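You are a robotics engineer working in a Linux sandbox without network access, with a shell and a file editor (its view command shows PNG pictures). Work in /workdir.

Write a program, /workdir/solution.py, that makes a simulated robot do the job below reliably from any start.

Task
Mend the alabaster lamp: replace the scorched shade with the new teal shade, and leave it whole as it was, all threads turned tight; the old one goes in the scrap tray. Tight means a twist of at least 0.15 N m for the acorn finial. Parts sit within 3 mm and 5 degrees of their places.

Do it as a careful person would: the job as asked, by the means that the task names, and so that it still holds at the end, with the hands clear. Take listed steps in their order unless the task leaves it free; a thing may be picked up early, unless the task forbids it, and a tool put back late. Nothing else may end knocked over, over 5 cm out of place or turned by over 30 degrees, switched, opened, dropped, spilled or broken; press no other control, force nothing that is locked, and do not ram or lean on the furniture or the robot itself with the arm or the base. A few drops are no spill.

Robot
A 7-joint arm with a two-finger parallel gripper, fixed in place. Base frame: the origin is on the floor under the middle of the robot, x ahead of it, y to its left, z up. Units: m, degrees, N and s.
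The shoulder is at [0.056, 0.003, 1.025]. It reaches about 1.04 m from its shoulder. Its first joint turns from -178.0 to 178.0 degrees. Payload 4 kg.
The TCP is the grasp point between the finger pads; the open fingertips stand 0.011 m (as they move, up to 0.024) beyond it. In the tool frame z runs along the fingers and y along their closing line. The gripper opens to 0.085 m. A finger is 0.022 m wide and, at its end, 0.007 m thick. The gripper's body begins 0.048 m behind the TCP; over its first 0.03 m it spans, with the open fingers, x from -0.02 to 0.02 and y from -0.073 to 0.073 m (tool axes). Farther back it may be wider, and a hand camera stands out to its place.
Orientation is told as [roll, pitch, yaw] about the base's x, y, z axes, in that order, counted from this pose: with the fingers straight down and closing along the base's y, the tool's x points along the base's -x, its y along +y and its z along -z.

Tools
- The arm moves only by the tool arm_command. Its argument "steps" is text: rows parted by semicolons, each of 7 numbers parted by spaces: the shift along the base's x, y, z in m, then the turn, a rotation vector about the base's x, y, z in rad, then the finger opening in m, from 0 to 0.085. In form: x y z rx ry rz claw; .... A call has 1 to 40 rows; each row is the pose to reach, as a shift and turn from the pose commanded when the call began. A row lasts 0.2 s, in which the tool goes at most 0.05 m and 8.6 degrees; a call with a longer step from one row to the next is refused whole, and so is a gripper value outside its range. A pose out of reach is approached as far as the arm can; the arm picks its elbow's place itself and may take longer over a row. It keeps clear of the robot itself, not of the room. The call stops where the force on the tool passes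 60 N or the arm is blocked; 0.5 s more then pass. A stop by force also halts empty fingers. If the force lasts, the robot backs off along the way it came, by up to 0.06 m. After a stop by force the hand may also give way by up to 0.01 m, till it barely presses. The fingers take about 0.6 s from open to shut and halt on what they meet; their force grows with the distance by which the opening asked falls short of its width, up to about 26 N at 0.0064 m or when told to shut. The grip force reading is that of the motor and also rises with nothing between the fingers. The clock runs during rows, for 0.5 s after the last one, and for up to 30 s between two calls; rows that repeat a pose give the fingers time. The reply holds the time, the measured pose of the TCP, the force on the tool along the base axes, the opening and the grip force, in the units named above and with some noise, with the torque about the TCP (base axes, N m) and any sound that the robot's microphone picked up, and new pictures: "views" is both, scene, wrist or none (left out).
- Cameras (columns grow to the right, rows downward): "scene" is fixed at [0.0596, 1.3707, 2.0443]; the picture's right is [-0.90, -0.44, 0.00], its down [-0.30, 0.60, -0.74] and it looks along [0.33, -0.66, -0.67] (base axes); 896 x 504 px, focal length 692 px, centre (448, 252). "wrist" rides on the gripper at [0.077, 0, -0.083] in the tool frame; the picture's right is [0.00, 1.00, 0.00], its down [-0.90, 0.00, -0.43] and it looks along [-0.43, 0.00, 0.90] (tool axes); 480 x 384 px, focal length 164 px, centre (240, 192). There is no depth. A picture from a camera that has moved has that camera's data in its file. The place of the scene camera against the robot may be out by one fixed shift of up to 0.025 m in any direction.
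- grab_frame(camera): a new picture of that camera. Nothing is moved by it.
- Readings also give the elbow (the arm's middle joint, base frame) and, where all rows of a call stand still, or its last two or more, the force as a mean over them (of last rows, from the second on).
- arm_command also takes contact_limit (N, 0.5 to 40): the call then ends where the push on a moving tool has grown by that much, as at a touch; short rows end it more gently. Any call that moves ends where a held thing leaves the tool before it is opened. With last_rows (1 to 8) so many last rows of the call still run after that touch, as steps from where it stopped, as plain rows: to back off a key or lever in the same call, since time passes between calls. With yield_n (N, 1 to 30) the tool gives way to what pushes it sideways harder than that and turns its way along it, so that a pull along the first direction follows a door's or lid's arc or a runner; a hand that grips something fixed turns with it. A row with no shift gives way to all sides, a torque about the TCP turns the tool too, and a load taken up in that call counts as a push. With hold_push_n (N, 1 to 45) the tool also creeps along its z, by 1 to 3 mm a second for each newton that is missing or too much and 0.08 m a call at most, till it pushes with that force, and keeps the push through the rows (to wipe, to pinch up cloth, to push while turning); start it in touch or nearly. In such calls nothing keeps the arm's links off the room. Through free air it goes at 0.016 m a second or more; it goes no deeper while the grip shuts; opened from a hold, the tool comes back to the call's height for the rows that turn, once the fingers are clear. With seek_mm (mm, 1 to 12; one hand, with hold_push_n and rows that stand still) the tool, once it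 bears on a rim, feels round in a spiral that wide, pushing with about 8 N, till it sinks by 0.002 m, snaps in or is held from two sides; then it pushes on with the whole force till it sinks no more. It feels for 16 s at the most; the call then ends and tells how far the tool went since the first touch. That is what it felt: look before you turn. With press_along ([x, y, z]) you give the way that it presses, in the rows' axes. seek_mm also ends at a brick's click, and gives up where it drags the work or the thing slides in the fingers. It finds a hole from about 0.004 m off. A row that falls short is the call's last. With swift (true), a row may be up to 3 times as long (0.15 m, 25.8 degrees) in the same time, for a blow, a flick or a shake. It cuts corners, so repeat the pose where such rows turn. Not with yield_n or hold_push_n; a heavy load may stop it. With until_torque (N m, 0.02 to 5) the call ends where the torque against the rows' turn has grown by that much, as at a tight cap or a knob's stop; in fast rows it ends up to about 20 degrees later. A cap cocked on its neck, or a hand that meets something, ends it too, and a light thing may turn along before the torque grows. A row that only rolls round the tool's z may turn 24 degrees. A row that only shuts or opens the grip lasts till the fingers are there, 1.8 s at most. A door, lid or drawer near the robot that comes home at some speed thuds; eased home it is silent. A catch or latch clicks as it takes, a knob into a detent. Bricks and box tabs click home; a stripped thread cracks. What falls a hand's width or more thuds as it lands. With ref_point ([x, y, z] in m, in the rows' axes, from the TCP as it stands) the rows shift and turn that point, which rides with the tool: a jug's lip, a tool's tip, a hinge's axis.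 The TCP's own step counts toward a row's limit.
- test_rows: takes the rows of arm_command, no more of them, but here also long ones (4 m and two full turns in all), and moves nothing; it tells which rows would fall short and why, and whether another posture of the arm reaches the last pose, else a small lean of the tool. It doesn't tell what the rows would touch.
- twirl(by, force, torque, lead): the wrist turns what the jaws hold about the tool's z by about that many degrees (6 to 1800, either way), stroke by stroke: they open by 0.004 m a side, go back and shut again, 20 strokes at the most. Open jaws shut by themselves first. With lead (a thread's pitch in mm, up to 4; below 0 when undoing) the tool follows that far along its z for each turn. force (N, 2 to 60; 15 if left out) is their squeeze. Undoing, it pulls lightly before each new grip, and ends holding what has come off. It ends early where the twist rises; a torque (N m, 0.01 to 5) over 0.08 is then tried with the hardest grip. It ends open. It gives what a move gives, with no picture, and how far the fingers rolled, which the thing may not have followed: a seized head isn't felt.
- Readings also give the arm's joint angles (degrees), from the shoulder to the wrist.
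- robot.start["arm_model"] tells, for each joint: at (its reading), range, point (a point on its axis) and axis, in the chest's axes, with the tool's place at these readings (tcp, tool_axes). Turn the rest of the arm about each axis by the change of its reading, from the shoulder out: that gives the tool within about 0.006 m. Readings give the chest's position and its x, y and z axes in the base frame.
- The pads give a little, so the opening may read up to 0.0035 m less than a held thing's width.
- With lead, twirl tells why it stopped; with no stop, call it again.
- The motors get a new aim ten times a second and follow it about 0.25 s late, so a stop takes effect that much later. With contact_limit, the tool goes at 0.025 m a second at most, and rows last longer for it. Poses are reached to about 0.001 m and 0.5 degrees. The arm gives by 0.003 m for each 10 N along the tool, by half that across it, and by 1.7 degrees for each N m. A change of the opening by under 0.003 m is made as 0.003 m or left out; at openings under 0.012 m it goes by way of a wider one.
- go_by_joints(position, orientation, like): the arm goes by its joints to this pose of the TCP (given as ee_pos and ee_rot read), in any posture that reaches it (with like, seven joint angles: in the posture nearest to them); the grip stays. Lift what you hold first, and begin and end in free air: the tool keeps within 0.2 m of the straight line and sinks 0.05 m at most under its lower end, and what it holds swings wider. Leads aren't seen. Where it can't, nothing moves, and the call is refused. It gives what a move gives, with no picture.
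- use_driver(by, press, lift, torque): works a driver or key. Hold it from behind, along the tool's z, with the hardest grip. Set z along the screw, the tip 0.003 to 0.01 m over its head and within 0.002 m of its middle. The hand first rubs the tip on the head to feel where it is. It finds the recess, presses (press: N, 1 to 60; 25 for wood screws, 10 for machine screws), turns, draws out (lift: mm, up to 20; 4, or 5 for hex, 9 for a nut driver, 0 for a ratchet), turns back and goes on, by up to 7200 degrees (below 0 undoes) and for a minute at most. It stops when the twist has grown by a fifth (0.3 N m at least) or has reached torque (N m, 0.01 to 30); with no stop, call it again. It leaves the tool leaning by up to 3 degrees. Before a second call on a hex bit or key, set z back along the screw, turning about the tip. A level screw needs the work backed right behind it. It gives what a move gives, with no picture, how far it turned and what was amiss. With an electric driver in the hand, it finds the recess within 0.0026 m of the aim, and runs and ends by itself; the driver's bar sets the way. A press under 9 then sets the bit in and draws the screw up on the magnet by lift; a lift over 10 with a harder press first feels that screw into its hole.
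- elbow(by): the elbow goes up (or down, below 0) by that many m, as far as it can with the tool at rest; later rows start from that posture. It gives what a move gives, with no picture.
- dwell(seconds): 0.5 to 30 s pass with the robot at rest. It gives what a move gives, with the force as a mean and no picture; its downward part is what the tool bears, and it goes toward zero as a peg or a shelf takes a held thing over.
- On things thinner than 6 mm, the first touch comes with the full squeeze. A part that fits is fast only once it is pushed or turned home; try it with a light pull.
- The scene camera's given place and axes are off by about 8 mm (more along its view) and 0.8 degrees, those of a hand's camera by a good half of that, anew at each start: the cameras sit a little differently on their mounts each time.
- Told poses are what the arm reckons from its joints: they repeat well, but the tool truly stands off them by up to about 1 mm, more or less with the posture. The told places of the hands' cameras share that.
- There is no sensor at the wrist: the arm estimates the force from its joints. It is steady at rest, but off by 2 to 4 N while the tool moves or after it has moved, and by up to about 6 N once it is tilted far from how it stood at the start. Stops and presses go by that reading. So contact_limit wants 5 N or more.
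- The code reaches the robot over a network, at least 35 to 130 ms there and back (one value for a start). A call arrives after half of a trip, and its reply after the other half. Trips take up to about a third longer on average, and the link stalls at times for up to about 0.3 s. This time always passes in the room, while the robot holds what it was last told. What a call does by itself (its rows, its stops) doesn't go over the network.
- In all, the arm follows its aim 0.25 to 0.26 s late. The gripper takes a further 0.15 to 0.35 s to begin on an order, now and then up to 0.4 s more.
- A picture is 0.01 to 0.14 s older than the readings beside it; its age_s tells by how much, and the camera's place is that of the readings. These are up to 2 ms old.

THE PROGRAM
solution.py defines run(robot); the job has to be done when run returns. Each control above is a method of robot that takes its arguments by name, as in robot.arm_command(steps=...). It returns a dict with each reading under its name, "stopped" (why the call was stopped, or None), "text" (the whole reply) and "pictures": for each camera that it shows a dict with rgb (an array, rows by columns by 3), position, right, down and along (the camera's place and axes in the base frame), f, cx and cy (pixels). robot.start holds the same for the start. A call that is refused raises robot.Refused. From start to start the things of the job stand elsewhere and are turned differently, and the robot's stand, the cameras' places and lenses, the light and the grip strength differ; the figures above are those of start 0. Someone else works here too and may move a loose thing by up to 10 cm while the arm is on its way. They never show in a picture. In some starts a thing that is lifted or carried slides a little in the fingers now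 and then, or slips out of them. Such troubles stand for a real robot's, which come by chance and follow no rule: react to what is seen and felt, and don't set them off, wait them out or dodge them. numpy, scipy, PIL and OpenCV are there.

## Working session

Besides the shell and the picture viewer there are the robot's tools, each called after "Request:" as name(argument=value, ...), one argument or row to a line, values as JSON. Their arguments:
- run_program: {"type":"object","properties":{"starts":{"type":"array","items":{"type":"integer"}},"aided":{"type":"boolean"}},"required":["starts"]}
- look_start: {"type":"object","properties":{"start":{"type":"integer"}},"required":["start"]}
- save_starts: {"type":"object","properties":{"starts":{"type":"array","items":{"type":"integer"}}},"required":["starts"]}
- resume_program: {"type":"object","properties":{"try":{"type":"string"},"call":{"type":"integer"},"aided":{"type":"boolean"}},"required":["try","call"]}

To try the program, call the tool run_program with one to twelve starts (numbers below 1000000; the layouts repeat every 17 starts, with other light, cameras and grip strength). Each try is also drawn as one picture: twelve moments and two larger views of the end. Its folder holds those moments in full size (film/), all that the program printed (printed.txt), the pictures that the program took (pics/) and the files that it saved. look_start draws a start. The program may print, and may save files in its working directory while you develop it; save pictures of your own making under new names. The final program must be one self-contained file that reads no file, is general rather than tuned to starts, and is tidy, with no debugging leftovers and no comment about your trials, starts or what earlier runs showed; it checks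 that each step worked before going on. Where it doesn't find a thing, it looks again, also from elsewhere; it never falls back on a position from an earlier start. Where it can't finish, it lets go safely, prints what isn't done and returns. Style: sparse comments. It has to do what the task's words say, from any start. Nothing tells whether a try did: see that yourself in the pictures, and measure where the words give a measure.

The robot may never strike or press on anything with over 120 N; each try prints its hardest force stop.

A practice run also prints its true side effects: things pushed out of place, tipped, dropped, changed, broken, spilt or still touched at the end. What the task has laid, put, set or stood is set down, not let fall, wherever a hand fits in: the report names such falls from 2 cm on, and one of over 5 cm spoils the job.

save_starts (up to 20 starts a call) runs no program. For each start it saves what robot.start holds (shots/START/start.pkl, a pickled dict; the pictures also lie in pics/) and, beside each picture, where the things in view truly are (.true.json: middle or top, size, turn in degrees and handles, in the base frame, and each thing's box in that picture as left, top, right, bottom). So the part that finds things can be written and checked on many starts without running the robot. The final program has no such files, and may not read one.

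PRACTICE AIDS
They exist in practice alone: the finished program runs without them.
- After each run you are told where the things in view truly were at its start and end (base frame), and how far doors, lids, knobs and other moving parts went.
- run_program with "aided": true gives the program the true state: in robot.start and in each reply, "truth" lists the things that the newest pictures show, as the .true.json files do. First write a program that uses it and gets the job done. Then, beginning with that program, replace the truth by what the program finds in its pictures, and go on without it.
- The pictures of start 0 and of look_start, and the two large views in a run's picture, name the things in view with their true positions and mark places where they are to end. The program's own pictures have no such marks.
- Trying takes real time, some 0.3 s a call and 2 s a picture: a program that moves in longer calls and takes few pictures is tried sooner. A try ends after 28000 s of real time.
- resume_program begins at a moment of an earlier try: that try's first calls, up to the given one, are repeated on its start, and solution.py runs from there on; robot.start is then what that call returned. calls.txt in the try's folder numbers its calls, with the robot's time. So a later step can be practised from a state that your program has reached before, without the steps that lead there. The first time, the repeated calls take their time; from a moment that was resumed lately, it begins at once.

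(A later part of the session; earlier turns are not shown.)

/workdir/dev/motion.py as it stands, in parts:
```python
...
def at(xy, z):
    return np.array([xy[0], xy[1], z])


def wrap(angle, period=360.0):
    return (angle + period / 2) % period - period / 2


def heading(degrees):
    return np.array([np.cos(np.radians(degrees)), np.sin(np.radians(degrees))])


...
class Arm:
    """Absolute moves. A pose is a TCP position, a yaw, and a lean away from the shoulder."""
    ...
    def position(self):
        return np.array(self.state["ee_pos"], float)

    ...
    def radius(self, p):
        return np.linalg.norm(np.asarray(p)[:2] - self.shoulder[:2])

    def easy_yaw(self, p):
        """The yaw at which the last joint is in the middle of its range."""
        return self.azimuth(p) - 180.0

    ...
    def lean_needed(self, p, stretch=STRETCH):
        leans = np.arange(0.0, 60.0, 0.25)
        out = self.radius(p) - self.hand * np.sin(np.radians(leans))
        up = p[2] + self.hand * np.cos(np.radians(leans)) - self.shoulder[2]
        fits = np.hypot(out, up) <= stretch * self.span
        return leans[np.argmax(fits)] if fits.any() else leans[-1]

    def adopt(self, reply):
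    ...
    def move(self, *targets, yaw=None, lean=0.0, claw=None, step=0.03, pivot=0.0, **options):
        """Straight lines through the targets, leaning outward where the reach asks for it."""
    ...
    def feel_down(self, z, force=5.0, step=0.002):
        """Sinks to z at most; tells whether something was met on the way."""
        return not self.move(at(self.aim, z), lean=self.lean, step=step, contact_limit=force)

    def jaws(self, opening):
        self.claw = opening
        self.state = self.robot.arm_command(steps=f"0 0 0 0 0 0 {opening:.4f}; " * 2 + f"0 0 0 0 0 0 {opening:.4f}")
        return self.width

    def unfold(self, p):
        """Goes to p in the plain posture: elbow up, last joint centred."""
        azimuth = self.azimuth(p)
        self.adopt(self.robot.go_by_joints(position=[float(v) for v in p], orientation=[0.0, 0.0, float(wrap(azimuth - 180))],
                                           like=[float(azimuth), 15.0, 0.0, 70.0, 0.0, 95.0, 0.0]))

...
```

```bash
cd /workdir; cat > dev/dump.py <<'E'
import pickle,sys,cv2,numpy as np
def load(run):
    return pickle.load(open(f'/workdir/runs/{run}/log.pkl','rb'))
if __name__=='__main__':
    out=sys.argv[1]; crop=sys.argv[2]; scale=float(sys.argv[3]); cols=int(sys.argv[4]); ims=[]
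    for spec in sys.argv[5:]:
        run,tags=spec.split(':'); L=load(run)
        for t in tags.split(','):
            for tag,st,r in L:
                if tag==t and 'wrist' in r['pictures']:
                    im=r['pictures']['wrist']['rgb'][:,:,::-1]
                    if crop!='-':
                        l,tp,rr,b=map(int,crop.split(',')); im=im[tp:b,l:rr]
                    im=cv2.resize(im,None,fx=scale,fy=scale,interpolation=cv2.INTER_CUBIC)
                    cv2.putText(im,run[-7:]+' '+tag,(3,14),0,0.5,(0,0,255),1); ims.append(im)
    while len(ims)%cols: ims.append(np.zeros_like(ims[0]))
    cv2.imwrite(out,np.vstack([np.hstack(ims[i:i+cols]) for i in range(0,len(ims),cols)]))
E
python3 dev/dump.py /tmp/a.png 140,130,340,290 2.2 4 012_start10:scorched_on,scorched_at,scorched_held,scorched_lifted 012_start15:scorched_on,scorched_at,scorched_held,scorched_high 012_start6:scorched_on,scorched_at,scorched_held,scorched_high; grep -h "teal at\|^grip " runs/012_start*/printed.txt | cut -c1-120
```

```text
grip 261.4 [0.57, 0.1503, 0.9676] [0.1, -0.1, -103.7] [1.3, 1.8, 2.8] w 0.0335 j [6, 35, -18, 74, 11, 72, 52]  []
grip 284.6 [0.5701, 0.1496, 0.9576] [0.1, 0.1, -103.5] [0.8, 1.2, 2.3] w 0.0216 j [24, 34, 14, 76, -8, 70, 67]  []
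grip 317.5 [0.5702, 0.1508, 0.9467] [0.2, 0.2, -90.0] [1.7, 2.0, 3.6] w 0.0204 j [11, 35, -9, 77, 5, 68, 70]  []
teal at 353.3 [0.5032, 0.4427, 0.8591] [0.2, 0.0, -85.1] [-0.3, 0.1, 2.4] w 0.036 j [40, 53, -12, 59, 10, 69, 44] stoppe
grip 355.8 [0.5037, 0.4432, 0.8604] [0.2, 0.1, -85.0] [0.2, -0.4, 3.5] w 0.0216 j [40, 53, -12, 58, 10, 69, 44]  []
grip disc 387.5 [0.4548, 0.0186, 0.7678] [0.4, 0.1, 73.0] [0.3, 0.7, 1.7] w 0.0216 j [6, 38, 5, 116, -6, 27, -104]  []
grip rosette 415.4 [0.4349, 0.2404, 0.765] [0.2, 0.1, -37.5] [0.2, 0.6, 1.8] w 0.0331 j [20, 43, -18, 106, 22, 34, 90]  
grip finial 440.2 [0.5499, -0.0112, 0.7651] [0.1, 0.3, 83.0] [0.6, 0.3, 2.0] w 0.0256 j [8, 45, 15, 98, -16, 39, -82]  [
grip 279.9 [0.7203, 0.0499, 0.9672] [0.1, -0.2, -115.6] [-0.8, 0.0, -0.6] w 0.034 j [3, 56, -6, 31, 5, 93, 59]  []
grip 301.4 [0.7201, 0.0501, 0.9578] [0.2, 0.0, -115.6] [-2.0, -0.2, -1.2] w 0.0221 j [2, 56, -7, 34, 6, 91, 58]  []
grip 334.5 [0.7203, 0.0502, 0.947] [0.0, 0.0, -90.1] [-2.3, -1.8, 0.7] w 0.0205 j [-1, 57, -21, 34, 17, 90, 80]  []
teal at 388.9 [0.6342, 0.3871, 0.8595] [-0.2, 0.3, -85.5] [-0.7, -1.3, -0.4] w 0.0361 j [31, 65, -13, 32, 12, 84, 57] st
grip 391.4 [0.6342, 0.3874, 0.8609] [-0.1, 0.4, -85.4] [-2.0, -1.5, 3.5] w 0.0205 j [31, 65, -13, 32, 12, 84, 57]  []
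grip disc 424.5 [0.6063, -0.0789, 0.7675] [-0.1, 0.5, 63.1] [-2.1, -0.2, -0.9] w 0.0221 j [-1, 51, 13, 83, -13, 47, -99]
grip rosette 451.2 [0.5857, 0.1397, 0.7652] [-0.1, 0.4, -53.7] [0.1, -0.2, 0.7] w 0.034 j [12, 50, -5, 85, 5, 46, 108]  
grip finial 476.5 [0.7184, -0.1155, 0.8426] [-3.3, 0.6, 82.7] [-1.6, 2.2, 3.4] w 0.0129 j [-4, 57, 15, 52, -13, 69, -81]
grip 300.0 [0.6695, 0.1501, 0.967] [0.1, -0.1, -106.4] [-0.4, -0.3, 0.7] w 0.0336 j [10, 49, -11, 46, 9, 85, 56]  []
grip 322.1 [0.6695, 0.1501, 0.9575] [0.1, 0.2, -106.2] [0.5, -0.5, -0.2] w 0.0215 j [12, 49, -6, 48, 4, 83, 58]  []
grip 355.1 [0.6707, 0.1502, 0.9471] [0.2, 0.0, -90.0] [-0.8, -0.1, 2.0] w 0.0203 j [9, 50, -14, 49, 10, 82, 71]  []
teal at 390.6 [0.7351, 0.4659, 0.8494] [0.2, 21.8, -145.3] [-0.6, 0.4, 0.1] w 0.036 j [34, 69, -4, 28, 4, 61, -1]  []
grip 393.2 [0.7354, 0.4661, 0.8511] [0.1, 21.8, -145.4] [0.8, 0.2, 1.0] w 0.0215 j [34, 69, -4, 27, 4, 62, -1]  []
teal at 415.1 [0.6191, 0.3852, 0.8595] [0.1, 0.2, 155.1] [0.1, -0.5, 2.0] w 0.0357 j [35, 62, 1, 39, -1, 80, -59] stoppe
grip 417.6 [0.619, 0.3851, 0.8609] [0.0, 0.3, 155.1] [0.0, -1.3, 3.3] w 0.0203 j [35, 61, 1, 39, -1, 80, -59]  []
grip disc 445.4 [0.5569, 0.0208, 0.768] [-0.1, 0.2, 72.5] [-0.3, -0.4, 0.3] w 0.0215 j [12, 46, 16, 96, -17, 41, -96]  [
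grip rosette 472.6 [0.5361, 0.2404, 0.7648] [0.0, 0.0, -43.2] [0.5, -0.3, 0.6] w 0.0336 j [21, 49, -10, 87, 10, 44, 102]
grip finial 498.1 [0.651, -0.0089, 0.7656] [0.1, 0.0, 83.0] [-0.1, -0.2, 1.2] w 0.0261 j [8, 55, 17, 74, -18, 54, -84]  
grip 260.8 [0.5699, 0.0503, 0.9671] [0.1, 0.0, -114.3] [-2.3, -0.7, 1.9] w 0.0341 j [-4, 32, -17, 79, 10, 70, 53]  []
grip 283.2 [0.57, 0.0503, 0.9575] [-0.1, -0.1, -114.2] [-3.1, 2.5, 0.8] w 0.022 j [0, 32, -9, 80, 5, 69, 56]  []
grip 317.7 [0.5703, 0.0504, 0.9469] [0.1, -0.1, -89.8] [-0.9, 0.4, 1.9] w 0.0205 j [0, 33, -10, 81, 6, 67, 80]  []
teal at 351.2 [0.4759, 0.346, 0.8595] [0.0, -0.1, -162.0] [-3.6, -0.3, 1.5] w 0.0356 j [40, 41, 0, 82, 0, 57, -22] stopp
grip 353.9 [0.476, 0.3459, 0.861] [-0.1, 0.0, -162.0] [-4.3, 0.4, 1.5] w 0.0205 j [40, 41, 0, 82, 0, 57, -22]  []
grip disc 385.1 [0.455, -0.0801, 0.7676] [0.1, -0.1, 58.6] [-1.0, -0.7, 1.7] w 0.022 j [-3, 38, 13, 115, -17, 28, -94]  
grip rosette 411.7 [0.4346, 0.1401, 0.765] [0.0, -0.1, -49.3] [-1.7, -0.5, 1.9] w 0.0341 j [8, 40, -17, 115, 23, 28, 89]
grip finial 436.3 [0.5499, -0.1096, 0.7656] [0.0, -0.2, 83.1] [-2.4, 0.3, 0.5] w 0.0255 j [-5, 46, 13, 95, -15, 41, -72]
```

View /tmp/a.png

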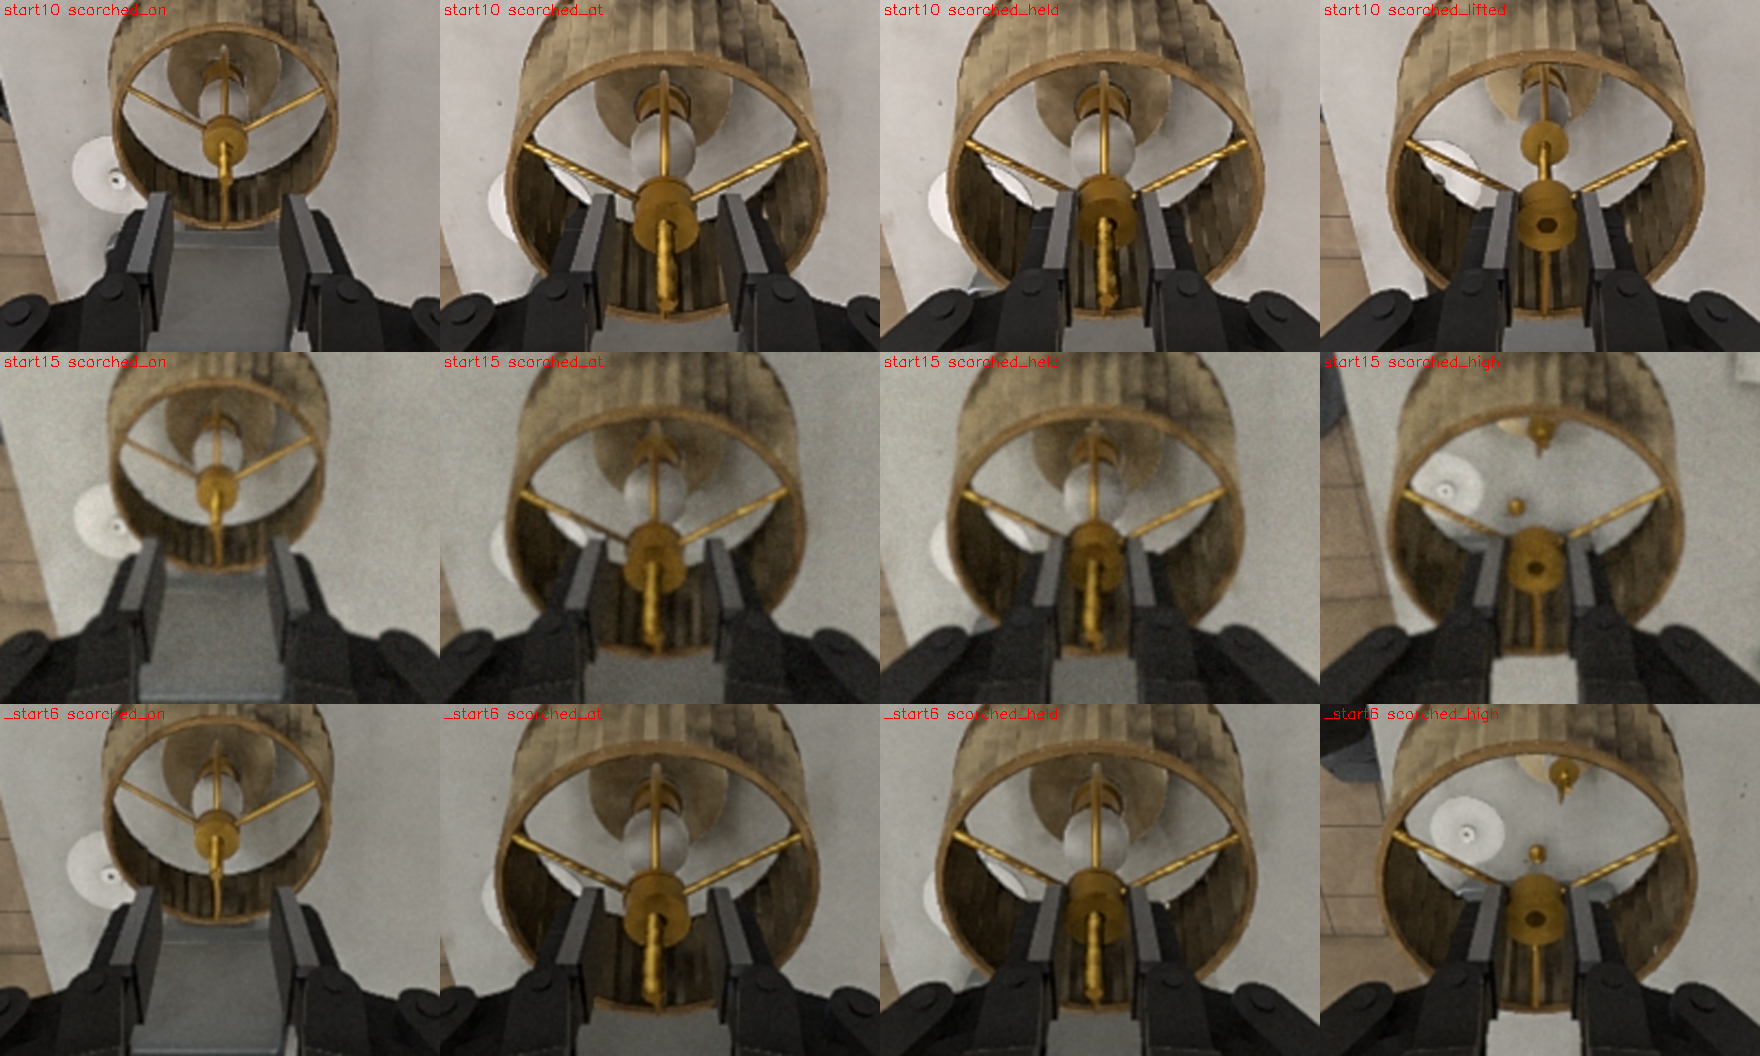

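```bash
cd /workdir; cat > dev/expA.py <<'E'

def run(robot):
    a=Arm(robot)
    def teal():
        r=robot.grab_frame(camera='wrist')
        x=[t for t in r['truth'] if 'teal' in t['name']]
        if not x:
            x=[t for t in robot.grab_frame(camera='scene')['truth'] if 'teal' in t['name']]
        return x[0]
    a.adopt(robot.arm_command(steps='; '.join(f'0 0 {(1.22-a.aim[2])*i/4:.4f} 0 0 0 0.085' for i in range(1,5))))
    a.unfold([0.45,0.2,1.22])
    home=np.array(teal()['centre'][:2]); home=a.shoulder[:2]+(home-a.shoulder[:2])*min(1,0.68/a.radius(home))
    for k in range(4):
        for _ in range(3):
            t=teal(); N=np.array(t['centre'][:2]); e=a.easy_yaw(N); lean=a.lean_needed(at(N,0.89),0.985)
            if t['tilt']>5: print('tilted',t); return
            a.move(at(a.aim,max(0.93,a.aim[2])),at(N,0.93),at(N,0.885),yaw=e if lean else e+wrap(t['yaw']-e,120),lean=lean,claw=0.036)
            if np.linalg.norm(teal()['centre'][:2]-N)<0.003: break
            print('moved')
        a.move(at(N,0.867),lean=lean); a.feel_down(0.85,step=0.001); a.move(a.aim+[0,0,0.0005],lean=lean); a.jaws(0); z=a.aim[2]; t0=a.state['time']
        msg=f'{k} w{a.width} z{z:.4f} lean{lean}:'
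        ok=True
        for p in ([at(N,z+0.02),at(home,z+0.02)] if lean else [])+[at(home,0.95),at(home,1.05),at(home+[-0.03,0.06],1.05),at(home,1.05),at(home,z+0.03)]:
            ok=a.move(p,lean=lean,step=0.015); t=teal()
            msg+=f" [{a.state['time']-t0:.0f}s {np.round((t['centre']-a.position)*1000).astype(int).tolist()} t{t['tilt']} w{a.width*1000:.1f}]"
            if not ok: msg+=f" STOP at {a.position} {a.state['stopped']} {a.state.get('heard')}"; break
        print(msg)
        if ok: a.feel_down(z-0.015)
        a.jaws(0.036); a.move(at(a.aim,max(a.aim[2],0.93)),lean=lean)
E
cat dev/motion.py dev/expA.py > solution.py
```

```text
(no output)
```

Request:
run_program(
  starts=[10,15,6,0],
  aided=true,
)

```text
start 10: the program ran to its end; ended at 104 s after 74 calls; force stops 0; side effects: none; picture: runs/013_start10/film.png
truly, at the start (base frame, m): new teal shade middle [0.503, 0.443, 0.792], turned 155.0 degrees; diffuser disc middle [0.57, 0.15, 0.936], turned -90.0 degrees; copper rosette middle [0.57, 0.15, 0.947], turned -90.0 degrees; acorn finial middle [0.57, 0.15, 0.967], turned -90.0 degrees; scorched shade middle [0.57, 0.151, 0.878], turned -90.0 degrees; scrap tray top [0.55, -0.17, 0.743], turned -90.0 degrees; pygmy bulb middle [0.57, 0.15, 0.859], turned -90.0 degrees; alabaster lamp base middle [0.57, 0.15, 0.85], turned -90.0 degrees
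truly, at the end (base frame, m): new teal shade middle [0.504, 0.442, 0.792], turned 152.0 degrees; diffuser disc middle [0.57, 0.15, 0.936], turned -90.0 degrees; copper rosette middle [0.57, 0.15, 0.947], turned -90.0 degrees; acorn finial middle [0.57, 0.15, 0.967], turned -90.0 degrees; scorched shade middle [0.57, 0.151, 0.878], turned -90.0 degrees; scrap tray top [0.55, -0.17, 0.743], turned -90.0 degrees; alabaster lamp base middle [0.57, 0.15, 0.85], turned -90.0 degrees; leaflet middle [0.877, 0.348, 0.873], turned -79.0 degrees
0 w0.0216 z0.8595 lean0.0: [2s [2, 1, -159] t0 w0.0] STOP at [0.5033 0.4432 0.9506] stopped in row 7: the held thing left the tool; the commanded pose is now the measured one None
1 w0.0216 z0.8596 lean0.0: [2s [1, -1, -69] t0 w21.6] [4s [1, -1, -69] t0 w21.6] [6s [1, -1, -68] t0 w21.6] [8s [1, -1, -68] t0 w21.6] [10s [2, -1, -69] t0 w21.6]
2 w0.0216 z0.8596 lean0.0: [2s [1, -1, -68] t0 w21.6] [4s [1, -1, -68] t0 w21.6] [6s [1, 0, -68] t0 w21.6] [8s [1, -2, -69] t0 w21.6] [10s [1, -1, -69] t0 w21.6]
3 w0.0216 z0.8595 lean0.0: [2s [1, -1, -68] t0 w21.6] [4s [1, -1, -68] t0 w21.6] [6s [1, 0, -69] t0 w21.6] [8s [1, -1, -68] t0 w21.6] [10s [1, 0, -68] t0 w21.6]

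start 15: the program ran to its end; ended at 103 s after 74 calls; force stops 0; side effects: none; picture: runs/013_start15/film.png
truly, at the start (base frame, m): new teal shade middle [0.634, 0.387, 0.792], turned -87.0 degrees; diffuser disc middle [0.72, 0.05, 0.936], turned -90.0 degrees; copper rosette middle [0.72, 0.05, 0.947], turned -90.0 degrees; acorn finial middle [0.72, 0.05, 0.967], turned -90.0 degrees; scorched shade middle [0.72, 0.051, 0.878], turned -90.0 degrees; scrap tray top [0.7, -0.27, 0.743], turned -90.0 degrees; pygmy bulb middle [0.72, 0.05, 0.859], turned -90.0 degrees
truly, at the end (base frame, m): new teal shade middle [0.624, 0.38, 0.792], turned -87.0 degrees; diffuser disc middle [0.72, 0.05, 0.936], turned -90.0 degrees; copper rosette middle [0.72, 0.05, 0.947], turned -90.0 degrees; acorn finial middle [0.72, 0.05, 0.967], turned -90.0 degrees; scorched shade middle [0.72, 0.051, 0.878], turned -90.0 degrees; pygmy bulb middle [0.72, 0.05, 0.859], turned -90.0 degrees; alabaster lamp base middle [0.72, 0.05, 0.85], turned -90.0 degrees; leaflet middle [1.048, 0.28, 0.873], turned -81.0 degrees
0 w0.0205 z0.8600 lean0.0: [2s [0, -1, -69] t0 w20.5] [4s [6, 4, -68] t6 w20.5] [6s [8, 6, -68] t8 w20.5] [8s [6, 3, -69] t6 w20.5] [10s [1, 0, -69] t0 w20.5]
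1 w0.0205 z0.8599 lean0.0: [2s [0, -1, -69] t0 w20.5] [4s [6, 3, -67] t6 w20.5] [6s [7, 6, -68] t8 w20.5] [8s [6, 4, -68] t6 w20.5] [11s [0, -1, -69] t0 w20.5]
2 w0.0205 z0.8599 lean0.0: [2s [1, 0, -157] t0 w0.0] STOP at [0.6236 0.3804 0.9494] stopped in row 7: the held thing left the tool; the commanded pose is now the measured one None
3 w0.0205 z0.8599 lean0.0: [2s [0, -1, -69] t0 w20.5] [4s [6, 4, -68] t6 w20.5] [6s [8, 6, -68] t8 w20.5] [8s [6, 4, -68] t6 w20.5] [10s [1, -1, -69] t0 w20.5]

start 6: the program ran to its end; ended at 98 s after 74 calls; force stops 0; side effects: none; picture: runs/013_start6/film.png
truly, at the start (base frame, m): new teal shade middle [0.476, 0.346, 0.792], turned -162.0 degrees; diffuser disc middle [0.57, 0.05, 0.936], turned -90.0 degrees; copper rosette middle [0.57, 0.05, 0.947], turned -90.0 degrees; acorn finial middle [0.57, 0.05, 0.967], turned -90.0 degrees; scorched shade middle [0.57, 0.051, 0.878], turned -90.0 degrees; scrap tray top [0.55, -0.27, 0.743], turned -90.0 degrees; pygmy bulb middle [0.57, 0.05, 0.859], turned -90.0 degrees; alabaster lamp base middle [0.57, 0.05, 0.85], turned -90.0 degrees
truly, at the end (base frame, m): new teal shade middle [0.475, 0.346, 0.792], turned -162.0 degrees; diffuser disc middle [0.57, 0.05, 0.936], turned -90.0 degrees; copper rosette middle [0.57, 0.05, 0.947], turned -90.0 degrees; acorn finial middle [0.57, 0.05, 0.967], turned -90.0 degrees; scorched shade middle [0.57, 0.051, 0.878], turned -90.0 degrees; scrap tray top [0.55, -0.27, 0.743], turned -90.0 degrees; pygmy bulb middle [0.57, 0.05, 0.859], turned -90.0 degrees; alabaster lamp base middle [0.57, 0.05, 0.85], turned -90.0 degrees
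0 w0.0205 z0.8599 lean0.0: [2s [0, -1, -69] t0 w20.5] [4s [0, -1, -69] t0 w20.5] [6s [0, 0, -69] t0 w20.5] [8s [0, 0, -69] t0 w20.5] [10s [0, -1, -69] t0 w20.5]
1 w0.0205 z0.8599 lean0.0: [2s [0, 0, -69] t0 w20.5] [4s [0, 0, -69] t0 w20.5] [6s [0, 0, -69] t0 w20.5] [8s [0, 0, -68] t0 w20.5] [10s [0, 0, -69] t0 w20.5]
2 w0.0205 z0.8602 lean0.0: [1s [0, -1, -124] t0 w0.0] STOP at [0.4758 0.3458 0.9164] stopped in row 4: the held thing left the tool; the commanded pose is now the measured one None
3 w0.0205 z0.8600 lean0.0: [2s [0, 0, -69] t0 w20.5] [4s [0, -1, -70] t0 w20.5] [6s [0, 0, -69] t0 w20.5] [8s [0, 0, -69] t0 w20.5] [10s [0, 0, -69] t0 w20.5]

start 0: the program ran to its end; ended at 117 s after 87 calls; force stops 0; side effects: none; picture: runs/013_start0/film.png
truly, at the start (base frame, m): new teal shade middle [0.655, 0.508, 0.792], turned 167.0 degrees; diffuser disc middle [0.62, 0.2, 0.936], turned -90.0 degrees; copper rosette middle [0.62, 0.2, 0.947], turned -90.0 degrees; acorn finial middle [0.62, 0.2, 0.967], turned -90.0 degrees; scorched shade middle [0.62, 0.201, 0.878], turned -90.0 degrees; scrap tray top [0.6, -0.12, 0.743], turned -90.0 degrees
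truly, at the end (base frame, m): new teal shade middle [0.577, 0.443, 0.792], turned 162.0 degrees; diffuser disc middle [0.62, 0.2, 0.936], turned -90.0 degrees; copper rosette middle [0.62, 0.2, 0.947], turned -90.0 degrees; acorn finial middle [0.62, 0.2, 0.967], turned -90.0 degrees; scorched shade middle [0.62, 0.201, 0.878], turned -90.0 degrees; scrap tray top [0.6, -0.12, 0.743], turned -90.0 degrees; pygmy bulb middle [0.62, 0.2, 0.859], turned -90.0 degrees; alabaster lamp base middle [0.62, 0.2, 0.85], turned -90.0 degrees; leaflet middle [0.901, 0.409, 0.873], turned -99.0 degrees
0 w0.0218 z0.8505 lean14.5: [1s [-2, -2, -59] t0 w21.8] [3s [-3, -3, -58] t0 w21.8] [5s [-3, -2, -59] t0 w21.8] [7s [-2, -2, -59] t0 w21.8] [8s [-3, -1, -58] t2 w21.8] [10s [-3, -2, -59] t0 w21.8] [13s [-3, -2, -59] t0 w21.8]
1 w0.0205 z0.8601 lean0.0: [2s [0, 0, -70] t0 w20.5] [4s [5, 5, -68] t6 w20.5] [5s [8, 8, -69] t9 w20.5] [7s [6, 5, -69] t6 w20.5] [10s [0, 1, -70] t0 w20.5]
2 w0.0205 z0.8602 lean0.0: [2s [0, 0, -69] t0 w20.5] [4s [6, 5, -69] t6 w20.5] [6s [8, 9, -68] t9 w20.5] [7s [5, 5, -69] t6 w20.5] [10s [0, 1, -70] t0 w20.5]
3 w0.0205 z0.8601 lean0.0: [2s [-1, 1, -69] t0 w20.5] [4s [5, 6, -68] t6 w20.5] [6s [7, 8, -68] t9 w20.5] [7s [5, 6, -69] t6 w20.5] [10s [0, 1, -69] t0 w20.5]
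```

```bash
cd /workdir; cat > dev/expA.py <<'E'

def run(robot):
    a=Arm(robot)
    def teal():
        r=robot.grab_frame(camera='wrist')
        x=[t for t in r['truth'] if 'teal' in t['name']]
        if not x:
            x=[t for t in robot.grab_frame(camera='scene')['truth'] if 'teal' in t['name']]
        return x[0]
    a.adopt(robot.arm_command(steps='; '.join(f'0 0 {(1.22-a.aim[2])*i/4:.4f} 0 0 0 0.085' for i in range(1,5))))
    a.unfold([0.45,0.2,1.22])
    for k in range(8):
        for _ in range(3):
            t=teal(); N0=np.array(t['centre'][:2]); e=a.easy_yaw(N0); y=e+wrap(t['yaw']-e,120); N=N0+0.0075*heading(y)
            if t['tilt']>5: print('tilted',t); return
            a.move(at(a.aim,max(0.90,a.aim[2])),at(N,0.90),at(N,0.885),yaw=y,claw=0.036)
            if np.linalg.norm(teal()['centre'][:2]-N0)<0.003: break
            print('moved')
        a.move(at(N,0.867)); a.feel_down(0.842,step=0.003); a.jaws(0); z=a.aim[2]; t0=a.state['time']
        msg=f'{k} w{a.width} z{z:.4f}:'
        ok=True
        for p in [at(N,0.95),at(N+[-0.05,0.0],0.98),at(N,z+0.03)]:
            ok=a.move(p,step=0.015); t=teal()
            msg+=f" [{np.round((t['centre']-a.position)*1000).astype(int).tolist()} t{t['tilt']} w{a.width*1000:.1f}]"
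            if not ok: msg+=f" STOP at {a.position[2]} {a.state['stopped'][:40]} {a.state.get('heard')}"; break
        print(msg)
        if ok: a.feel_down(z-0.005)
        a.jaws(0.036); a.move(at(a.aim,max(a.aim[2],0.90)))
E
cat dev/motion.py dev/expA.py > solution.py
```

```text
(no output)
```

Request:
run_program(
  starts=[10,15,6],
  aided=true,
)

```text
start 10: the program ran to its end; ended at 169 s after 122 calls; force stops 0; side effects: none; picture: runs/014_start10/film.png
truly, at the start (base frame, m): new teal shade middle [0.503, 0.443, 0.792], turned 155.0 degrees; diffuser disc middle [0.57, 0.15, 0.936], turned -90.0 degrees; copper rosette middle [0.57, 0.15, 0.947], turned -90.0 degrees; acorn finial middle [0.57, 0.15, 0.967], turned -90.0 degrees; scorched shade middle [0.57, 0.151, 0.878], turned -90.0 degrees; scrap tray top [0.55, -0.17, 0.743], turned -90.0 degrees; pygmy bulb middle [0.57, 0.15, 0.859], turned -90.0 degrees; alabaster lamp base middle [0.57, 0.15, 0.85], turned -90.0 degrees
truly, at the end (base frame, m): new teal shade middle [0.518, 0.443, 0.792], turned 142.0 degrees; diffuser disc middle [0.57, 0.15, 0.936], turned -90.0 degrees; copper rosette middle [0.57, 0.15, 0.947], turned -90.0 degrees; acorn finial middle [0.57, 0.15, 0.967], turned -90.0 degrees; scorched shade middle [0.57, 0.151, 0.878], turned -90.0 degrees; scrap tray top [0.55, -0.17, 0.743], turned -90.0 degrees; alabaster lamp base middle [0.57, 0.15, 0.85], turned -90.0 degrees; leaflet middle [0.877, 0.348, 0.873], turned -79.0 degrees
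0 w0.0216 z0.8420: [[0, 8, -50] t0 w21.6] [[1, 8, -50] t0 w21.6] [[1, 8, -50] t0 w21.6]
1 w0.0216 z0.8420: [[1, 8, -50] t0 w21.2] [[1, 7, -50] t0 w21.2] [[1, 8, -50] t0 w21.2]
2 w0.0216 z0.8420: [[1, 8, -49] t0 w21.6] [[1, 7, -49] t0 w21.6] [[2, 8, -49] t0 w21.6]
3 w0.0216 z0.8420: [[1, 7, -62] t0 w21.6] [[1, 8, -61] t0 w21.6] [[1, 8, -61] t0 w21.6]
4 w0.0216 z0.8420: [[1, 7, -49] t0 w21.2] [[2, 8, -49] t0 w21.2] [[2, 7, -49] t0 w21.2]
5 w0.0216 z0.8420: [[2, 7, -50] t0 w21.6] [[1, 7, -50] t0 w21.6] [[2, 7, -50] t0 w21.6]
6 w0.0216 z0.8420: [[2, 7, -50] t0 w21.2] [[2, 7, -49] t0 w21.2] [[2, 7, -50] t0 w21.2]
7 w0.0216 z0.8420: [[2, 7, -50] t0 w21.6] [[3, 6, -50] t0 w21.6] [[2, 6, -50] t0 w21.6]

start 15: the program ran to its end; ended at 169 s after 122 calls; force stops 0; side effects: none; picture: runs/014_start15/film.png
truly, at the start (base frame, m): new teal shade middle [0.634, 0.387, 0.792], turned -87.0 degrees; diffuser disc middle [0.72, 0.05, 0.936], turned -90.0 degrees; copper rosette middle [0.72, 0.05, 0.947], turned -90.0 degrees; acorn finial middle [0.72, 0.05, 0.967], turned -90.0 degrees; scorched shade middle [0.72, 0.051, 0.878], turned -90.0 degrees; scrap tray top [0.7, -0.27, 0.743], turned -90.0 degrees; pygmy bulb middle [0.72, 0.05, 0.859], turned -90.0 degrees
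truly, at the end (base frame, m): new teal shade middle [0.636, 0.398, 0.792], turned -86.0 degrees; diffuser disc middle [0.72, 0.05, 0.936], turned -90.0 degrees; scorched shade middle [0.72, 0.051, 0.878], turned -90.0 degrees; pygmy bulb middle [0.72, 0.05, 0.859], turned -90.0 degrees; alabaster lamp base middle [0.72, 0.05, 0.85], turned -90.0 degrees; leaflet middle [1.048, 0.28, 0.873], turned -81.0 degrees
0 w0.02 z0.8420: [[0, 9, -51] t0 w20.0] [[0, 8, -50] t0 w20.0] [[-1, 8, -56] t1 w20.0]
1 w0.02 z0.8420: [[-1, 9, -49] t0 w20.0] [[0, 9, -49] t0 w20.0] [[0, 9, -49] t0 w20.0]
2 w0.02 z0.8420: [[0, 9, -50] t0 w20.0] [[0, 8, -50] t0 w20.0] [[-1, 9, -50] t0 w20.0]
3 w0.02 z0.8420: [[-1, 9, -50] t0 w20.0] [[0, 9, -50] t0 w20.0] [[-1, 9, -50] t0 w20.0]
4 w0.02 z0.8420: [[0, 10, -49] t0 w20.0] [[-1, 8, -49] t0 w20.0] [[-1, 9, -50] t0 w20.0]
5 w0.02 z0.8420: [[0, 9, -49] t1 w20.0] [[0, 9, -50] t0 w20.0] [[0, 9, -49] t0 w20.0]
6 w0.02 z0.8420: [[0, 10, -50] t1 w20.0] [[-1, 9, -50] t0 w20.0] [[-1, 9, -50] t0 w20.0]
7 w0.02 z0.8420: [[0, 9, -48] t1 w20.0] [[-1, 9, -50] t0 w20.0] [[-1, 9, -51] t0 w20.0]

start 6: the program ran to its end; ended at 163 s after 122 calls; force stops 0; side effects: none; picture: runs/014_start6/film.png
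truly, at the start (base frame, m): new teal shade middle [0.476, 0.346, 0.792], turned -162.0 degrees; diffuser disc middle [0.57, 0.05, 0.936], turned -90.0 degrees; copper rosette middle [0.57, 0.05, 0.947], turned -90.0 degrees; acorn finial middle [0.57, 0.05, 0.967], turned -90.0 degrees; scorched shade middle [0.57, 0.051, 0.878], turned -90.0 degrees; scrap tray top [0.55, -0.27, 0.743], turned -90.0 degrees; pygmy bulb middle [0.57, 0.05, 0.859], turned -90.0 degrees; alabaster lamp base middle [0.57, 0.05, 0.85], turned -90.0 degrees
truly, at the end (base frame, m): new teal shade middle [0.487, 0.348, 0.792], turned -162.0 degrees; diffuser disc middle [0.57, 0.05, 0.936], turned -90.0 degrees; copper rosette middle [0.57, 0.05, 0.947], turned -90.0 degrees; acorn finial middle [0.57, 0.05, 0.967], turned -90.0 degrees; scorched shade middle [0.57, 0.051, 0.878], turned -90.0 degrees; scrap tray top [0.55, -0.27, 0.743], turned -90.0 degrees; pygmy bulb middle [0.57, 0.05, 0.859], turned -90.0 degrees; alabaster lamp base middle [0.57, 0.05, 0.85], turned -90.0 degrees
0 w0.02 z0.8420: [[8, 3, -50] t0 w20.0] [[8, 3, -50] t0 w20.0] [[8, 2, -50] t1 w20.0]
1 w0.02 z0.8420: [[8, 3, -49] t0 w20.0] [[9, 2, -50] t0 w20.0] [[8, 3, -50] t0 w20.0]
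2 w0.02 z0.8420: [[8, 2, -50] t0 w20.0] [[8, 2, -50] t0 w20.0] [[8, 3, -51] t0 w20.0]
3 w0.02 z0.8420: [[8, 2, -49] t0 w20.0] [[8, 2, -50] t0 w20.0] [[8, 3, -50] t0 w20.0]
4 w0.02 z0.8420: [[9, 2, -50] t0 w20.0] [[8, 3, -50] t0 w20.0] [[9, 3, -50] t0 w20.0]
5 w0.02 z0.8420: [[9, 2, -50] t0 w20.0] [[8, 2, -49] t0 w20.0] [[8, 3, -50] t0 w20.0]
6 w0.02 z0.8420: [[8, 3, -49] t0 w20.0] [[9, 3, -49] t0 w20.0] [[8, 3, -49] t0 w20.0]
7 w0.02 z0.8420: [[7, 2, -63] t1 w20.5] [[7, 3, -64] t1 w20.5] [[8, 2, -64] t1 w20.5]
```

```bash
cd /workdir; python3 dev/dump.py /tmp/a.png 190,120,290,250 4.4 4 012_start6:stud,scorched_lifted,scorched_at 012_start2:stud,teal_hover,teal_mounted; python3 - <<'E'
import sys; sys.path.insert(0,'dev')
from dump import load
for run in ['012_start6','012_start2']:
    for tag,st,r in load(run):
        if tag in('stud','scorched_lifted','scorched_at') and 'wrist' in r['pictures']:
            p=r['pictures']['wrist']; print(run,tag,st['ee_pos'],st['ee_rot'],p['f'],p['cx'],p['cy'],p['position'])
print([ (t['name'],t.get('centre'),t.get('size')) for t in r['truth']])
for tag,st,r in load('012_start6'):
    if tag=='stud': print([ (t['name'],t.get('centre'),t.get('size')) for t in r['truth'] if 'lamp' in t['name'] or 'bulb' in t['name']])
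E
```

```text
012_start6 scorched_at [0.5703, 0.0503, 0.9456] [0.1, -0.2, -89.8] 163.9 240.0 192.0 [0.57   0.128  1.0283]
012_start6 scorched_lifted [0.5701, 0.0503, 0.9945] [0.2, -0.1, -89.8] 163.9 240.0 192.0 [0.5697 0.1283 1.0771]
012_start6 stud [0.5702, 0.0502, 1.0047] [0.1, 0.0, -114.2] 163.9 240.0 192.0 [0.6015 0.121  1.0876]
012_start6 stud [0.5697, 0.0499, 1.0047] [-0.1, 0.0, 165.6] 163.9 240.0 192.0 [0.6438 0.0315 1.0882]
012_start2 scorched_at [0.6703, 0.15, 0.9456] [0.0, 0.0, -90.0] 163.9 240.0 192.0 [0.6711 0.2259 1.0283]
012_start2 scorched_lifted [0.6702, 0.1504, 0.9946] [0.0, -0.1, -90.0] 163.9 240.0 192.0 [0.6711 0.2263 1.0776]
012_start2 stud [0.6699, 0.1501, 1.0058] [0.2, -0.1, -106.3] 163.9 240.0 192.0 [0.6923 0.2233 1.0882]
012_start2 stud [0.6703, 0.1498, 1.0055] [-0.1, 0.0, 173.9] 163.9 240.0 192.0 [0.7474 0.1408 1.0881]
[('new teal shade', [0.672, 0.151, 0.878], [0.168, 0.169, 0.104]), ('diffuser disc', [0.671, 0.151, 0.936], [0.098, 0.098, 0.012]), ('copper rosette', [0.671, 0.151, 0.947], [0.031, 0.031, 0.01]), ('acorn finial', [0.67, 0.151, 0.967], [0.026, 0.026, 0.03]), ('scorched shade', [0.651, -0.17, 0.796], [0.168, 0.169, 0.104]), ('pygmy bulb', [0.67, 0.151, 0.859], [0.032, 0.032, 0.056]), ('alabaster lamp base', [0.67, 0.151, 0.85], [0.104, 0.104, 0.22]), ('scrap tray', [0.65, -0.17, 0.755], [0.23, 0.23, 0.03])]
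[('pygmy bulb', [0.57, 0.05, 0.859], [0.032, 0.032, 0.056]), ('alabaster lamp base', [0.57, 0.05, 0.85], [0.104, 0.104, 0.22])]
[('pygmy bulb', [0.57, 0.05, 0.859], [0.032, 0.032, 0.056]), ('alabaster lamp base', [0.57, 0.05, 0.85], [0.104, 0.104, 0.22])]
[('pygmy bulb', [0.57, 0.05, 0.859], [0.032, 0.032, 0.056]), ('alabaster lamp base', [0.57, 0.05, 0.85], [0.104, 0.104, 0.22])]
```

View /tmp/a.png

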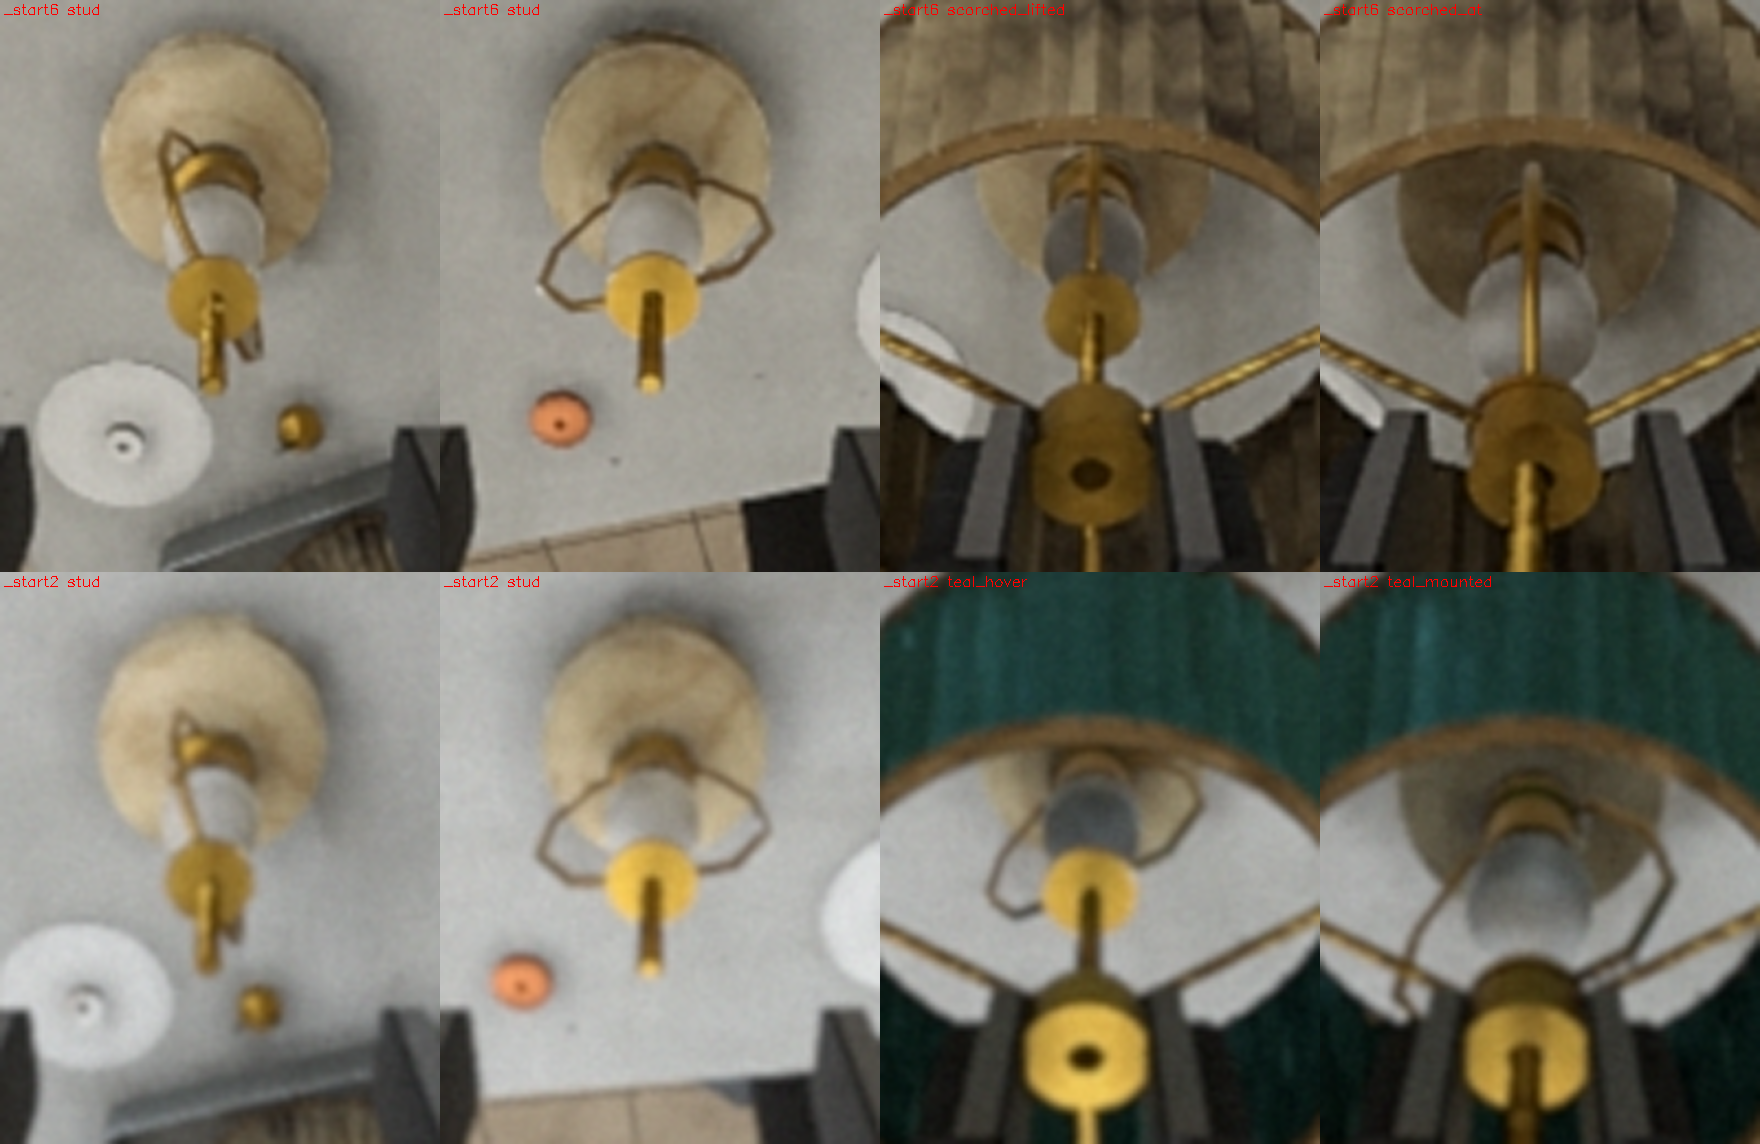

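```bash
cd /workdir; sed -e 's/N=N0+0.0075\*heading(y)/N=N0+0.026*heading(y)/; s/claw=0.036/claw=0.02/; s/a.jaws(0.036)/a.jaws(0.02)/; s/feel_down(0.842/feel_down(0.834/; s/range(8)/range(10)/; s/a.feel_down(z-0.005)/a.feel_down(z-0.01)/' dev/expA.py > dev/expB.py; cat dev/motion.py dev/expB.py > solution.py
```

```text
(no output)
```

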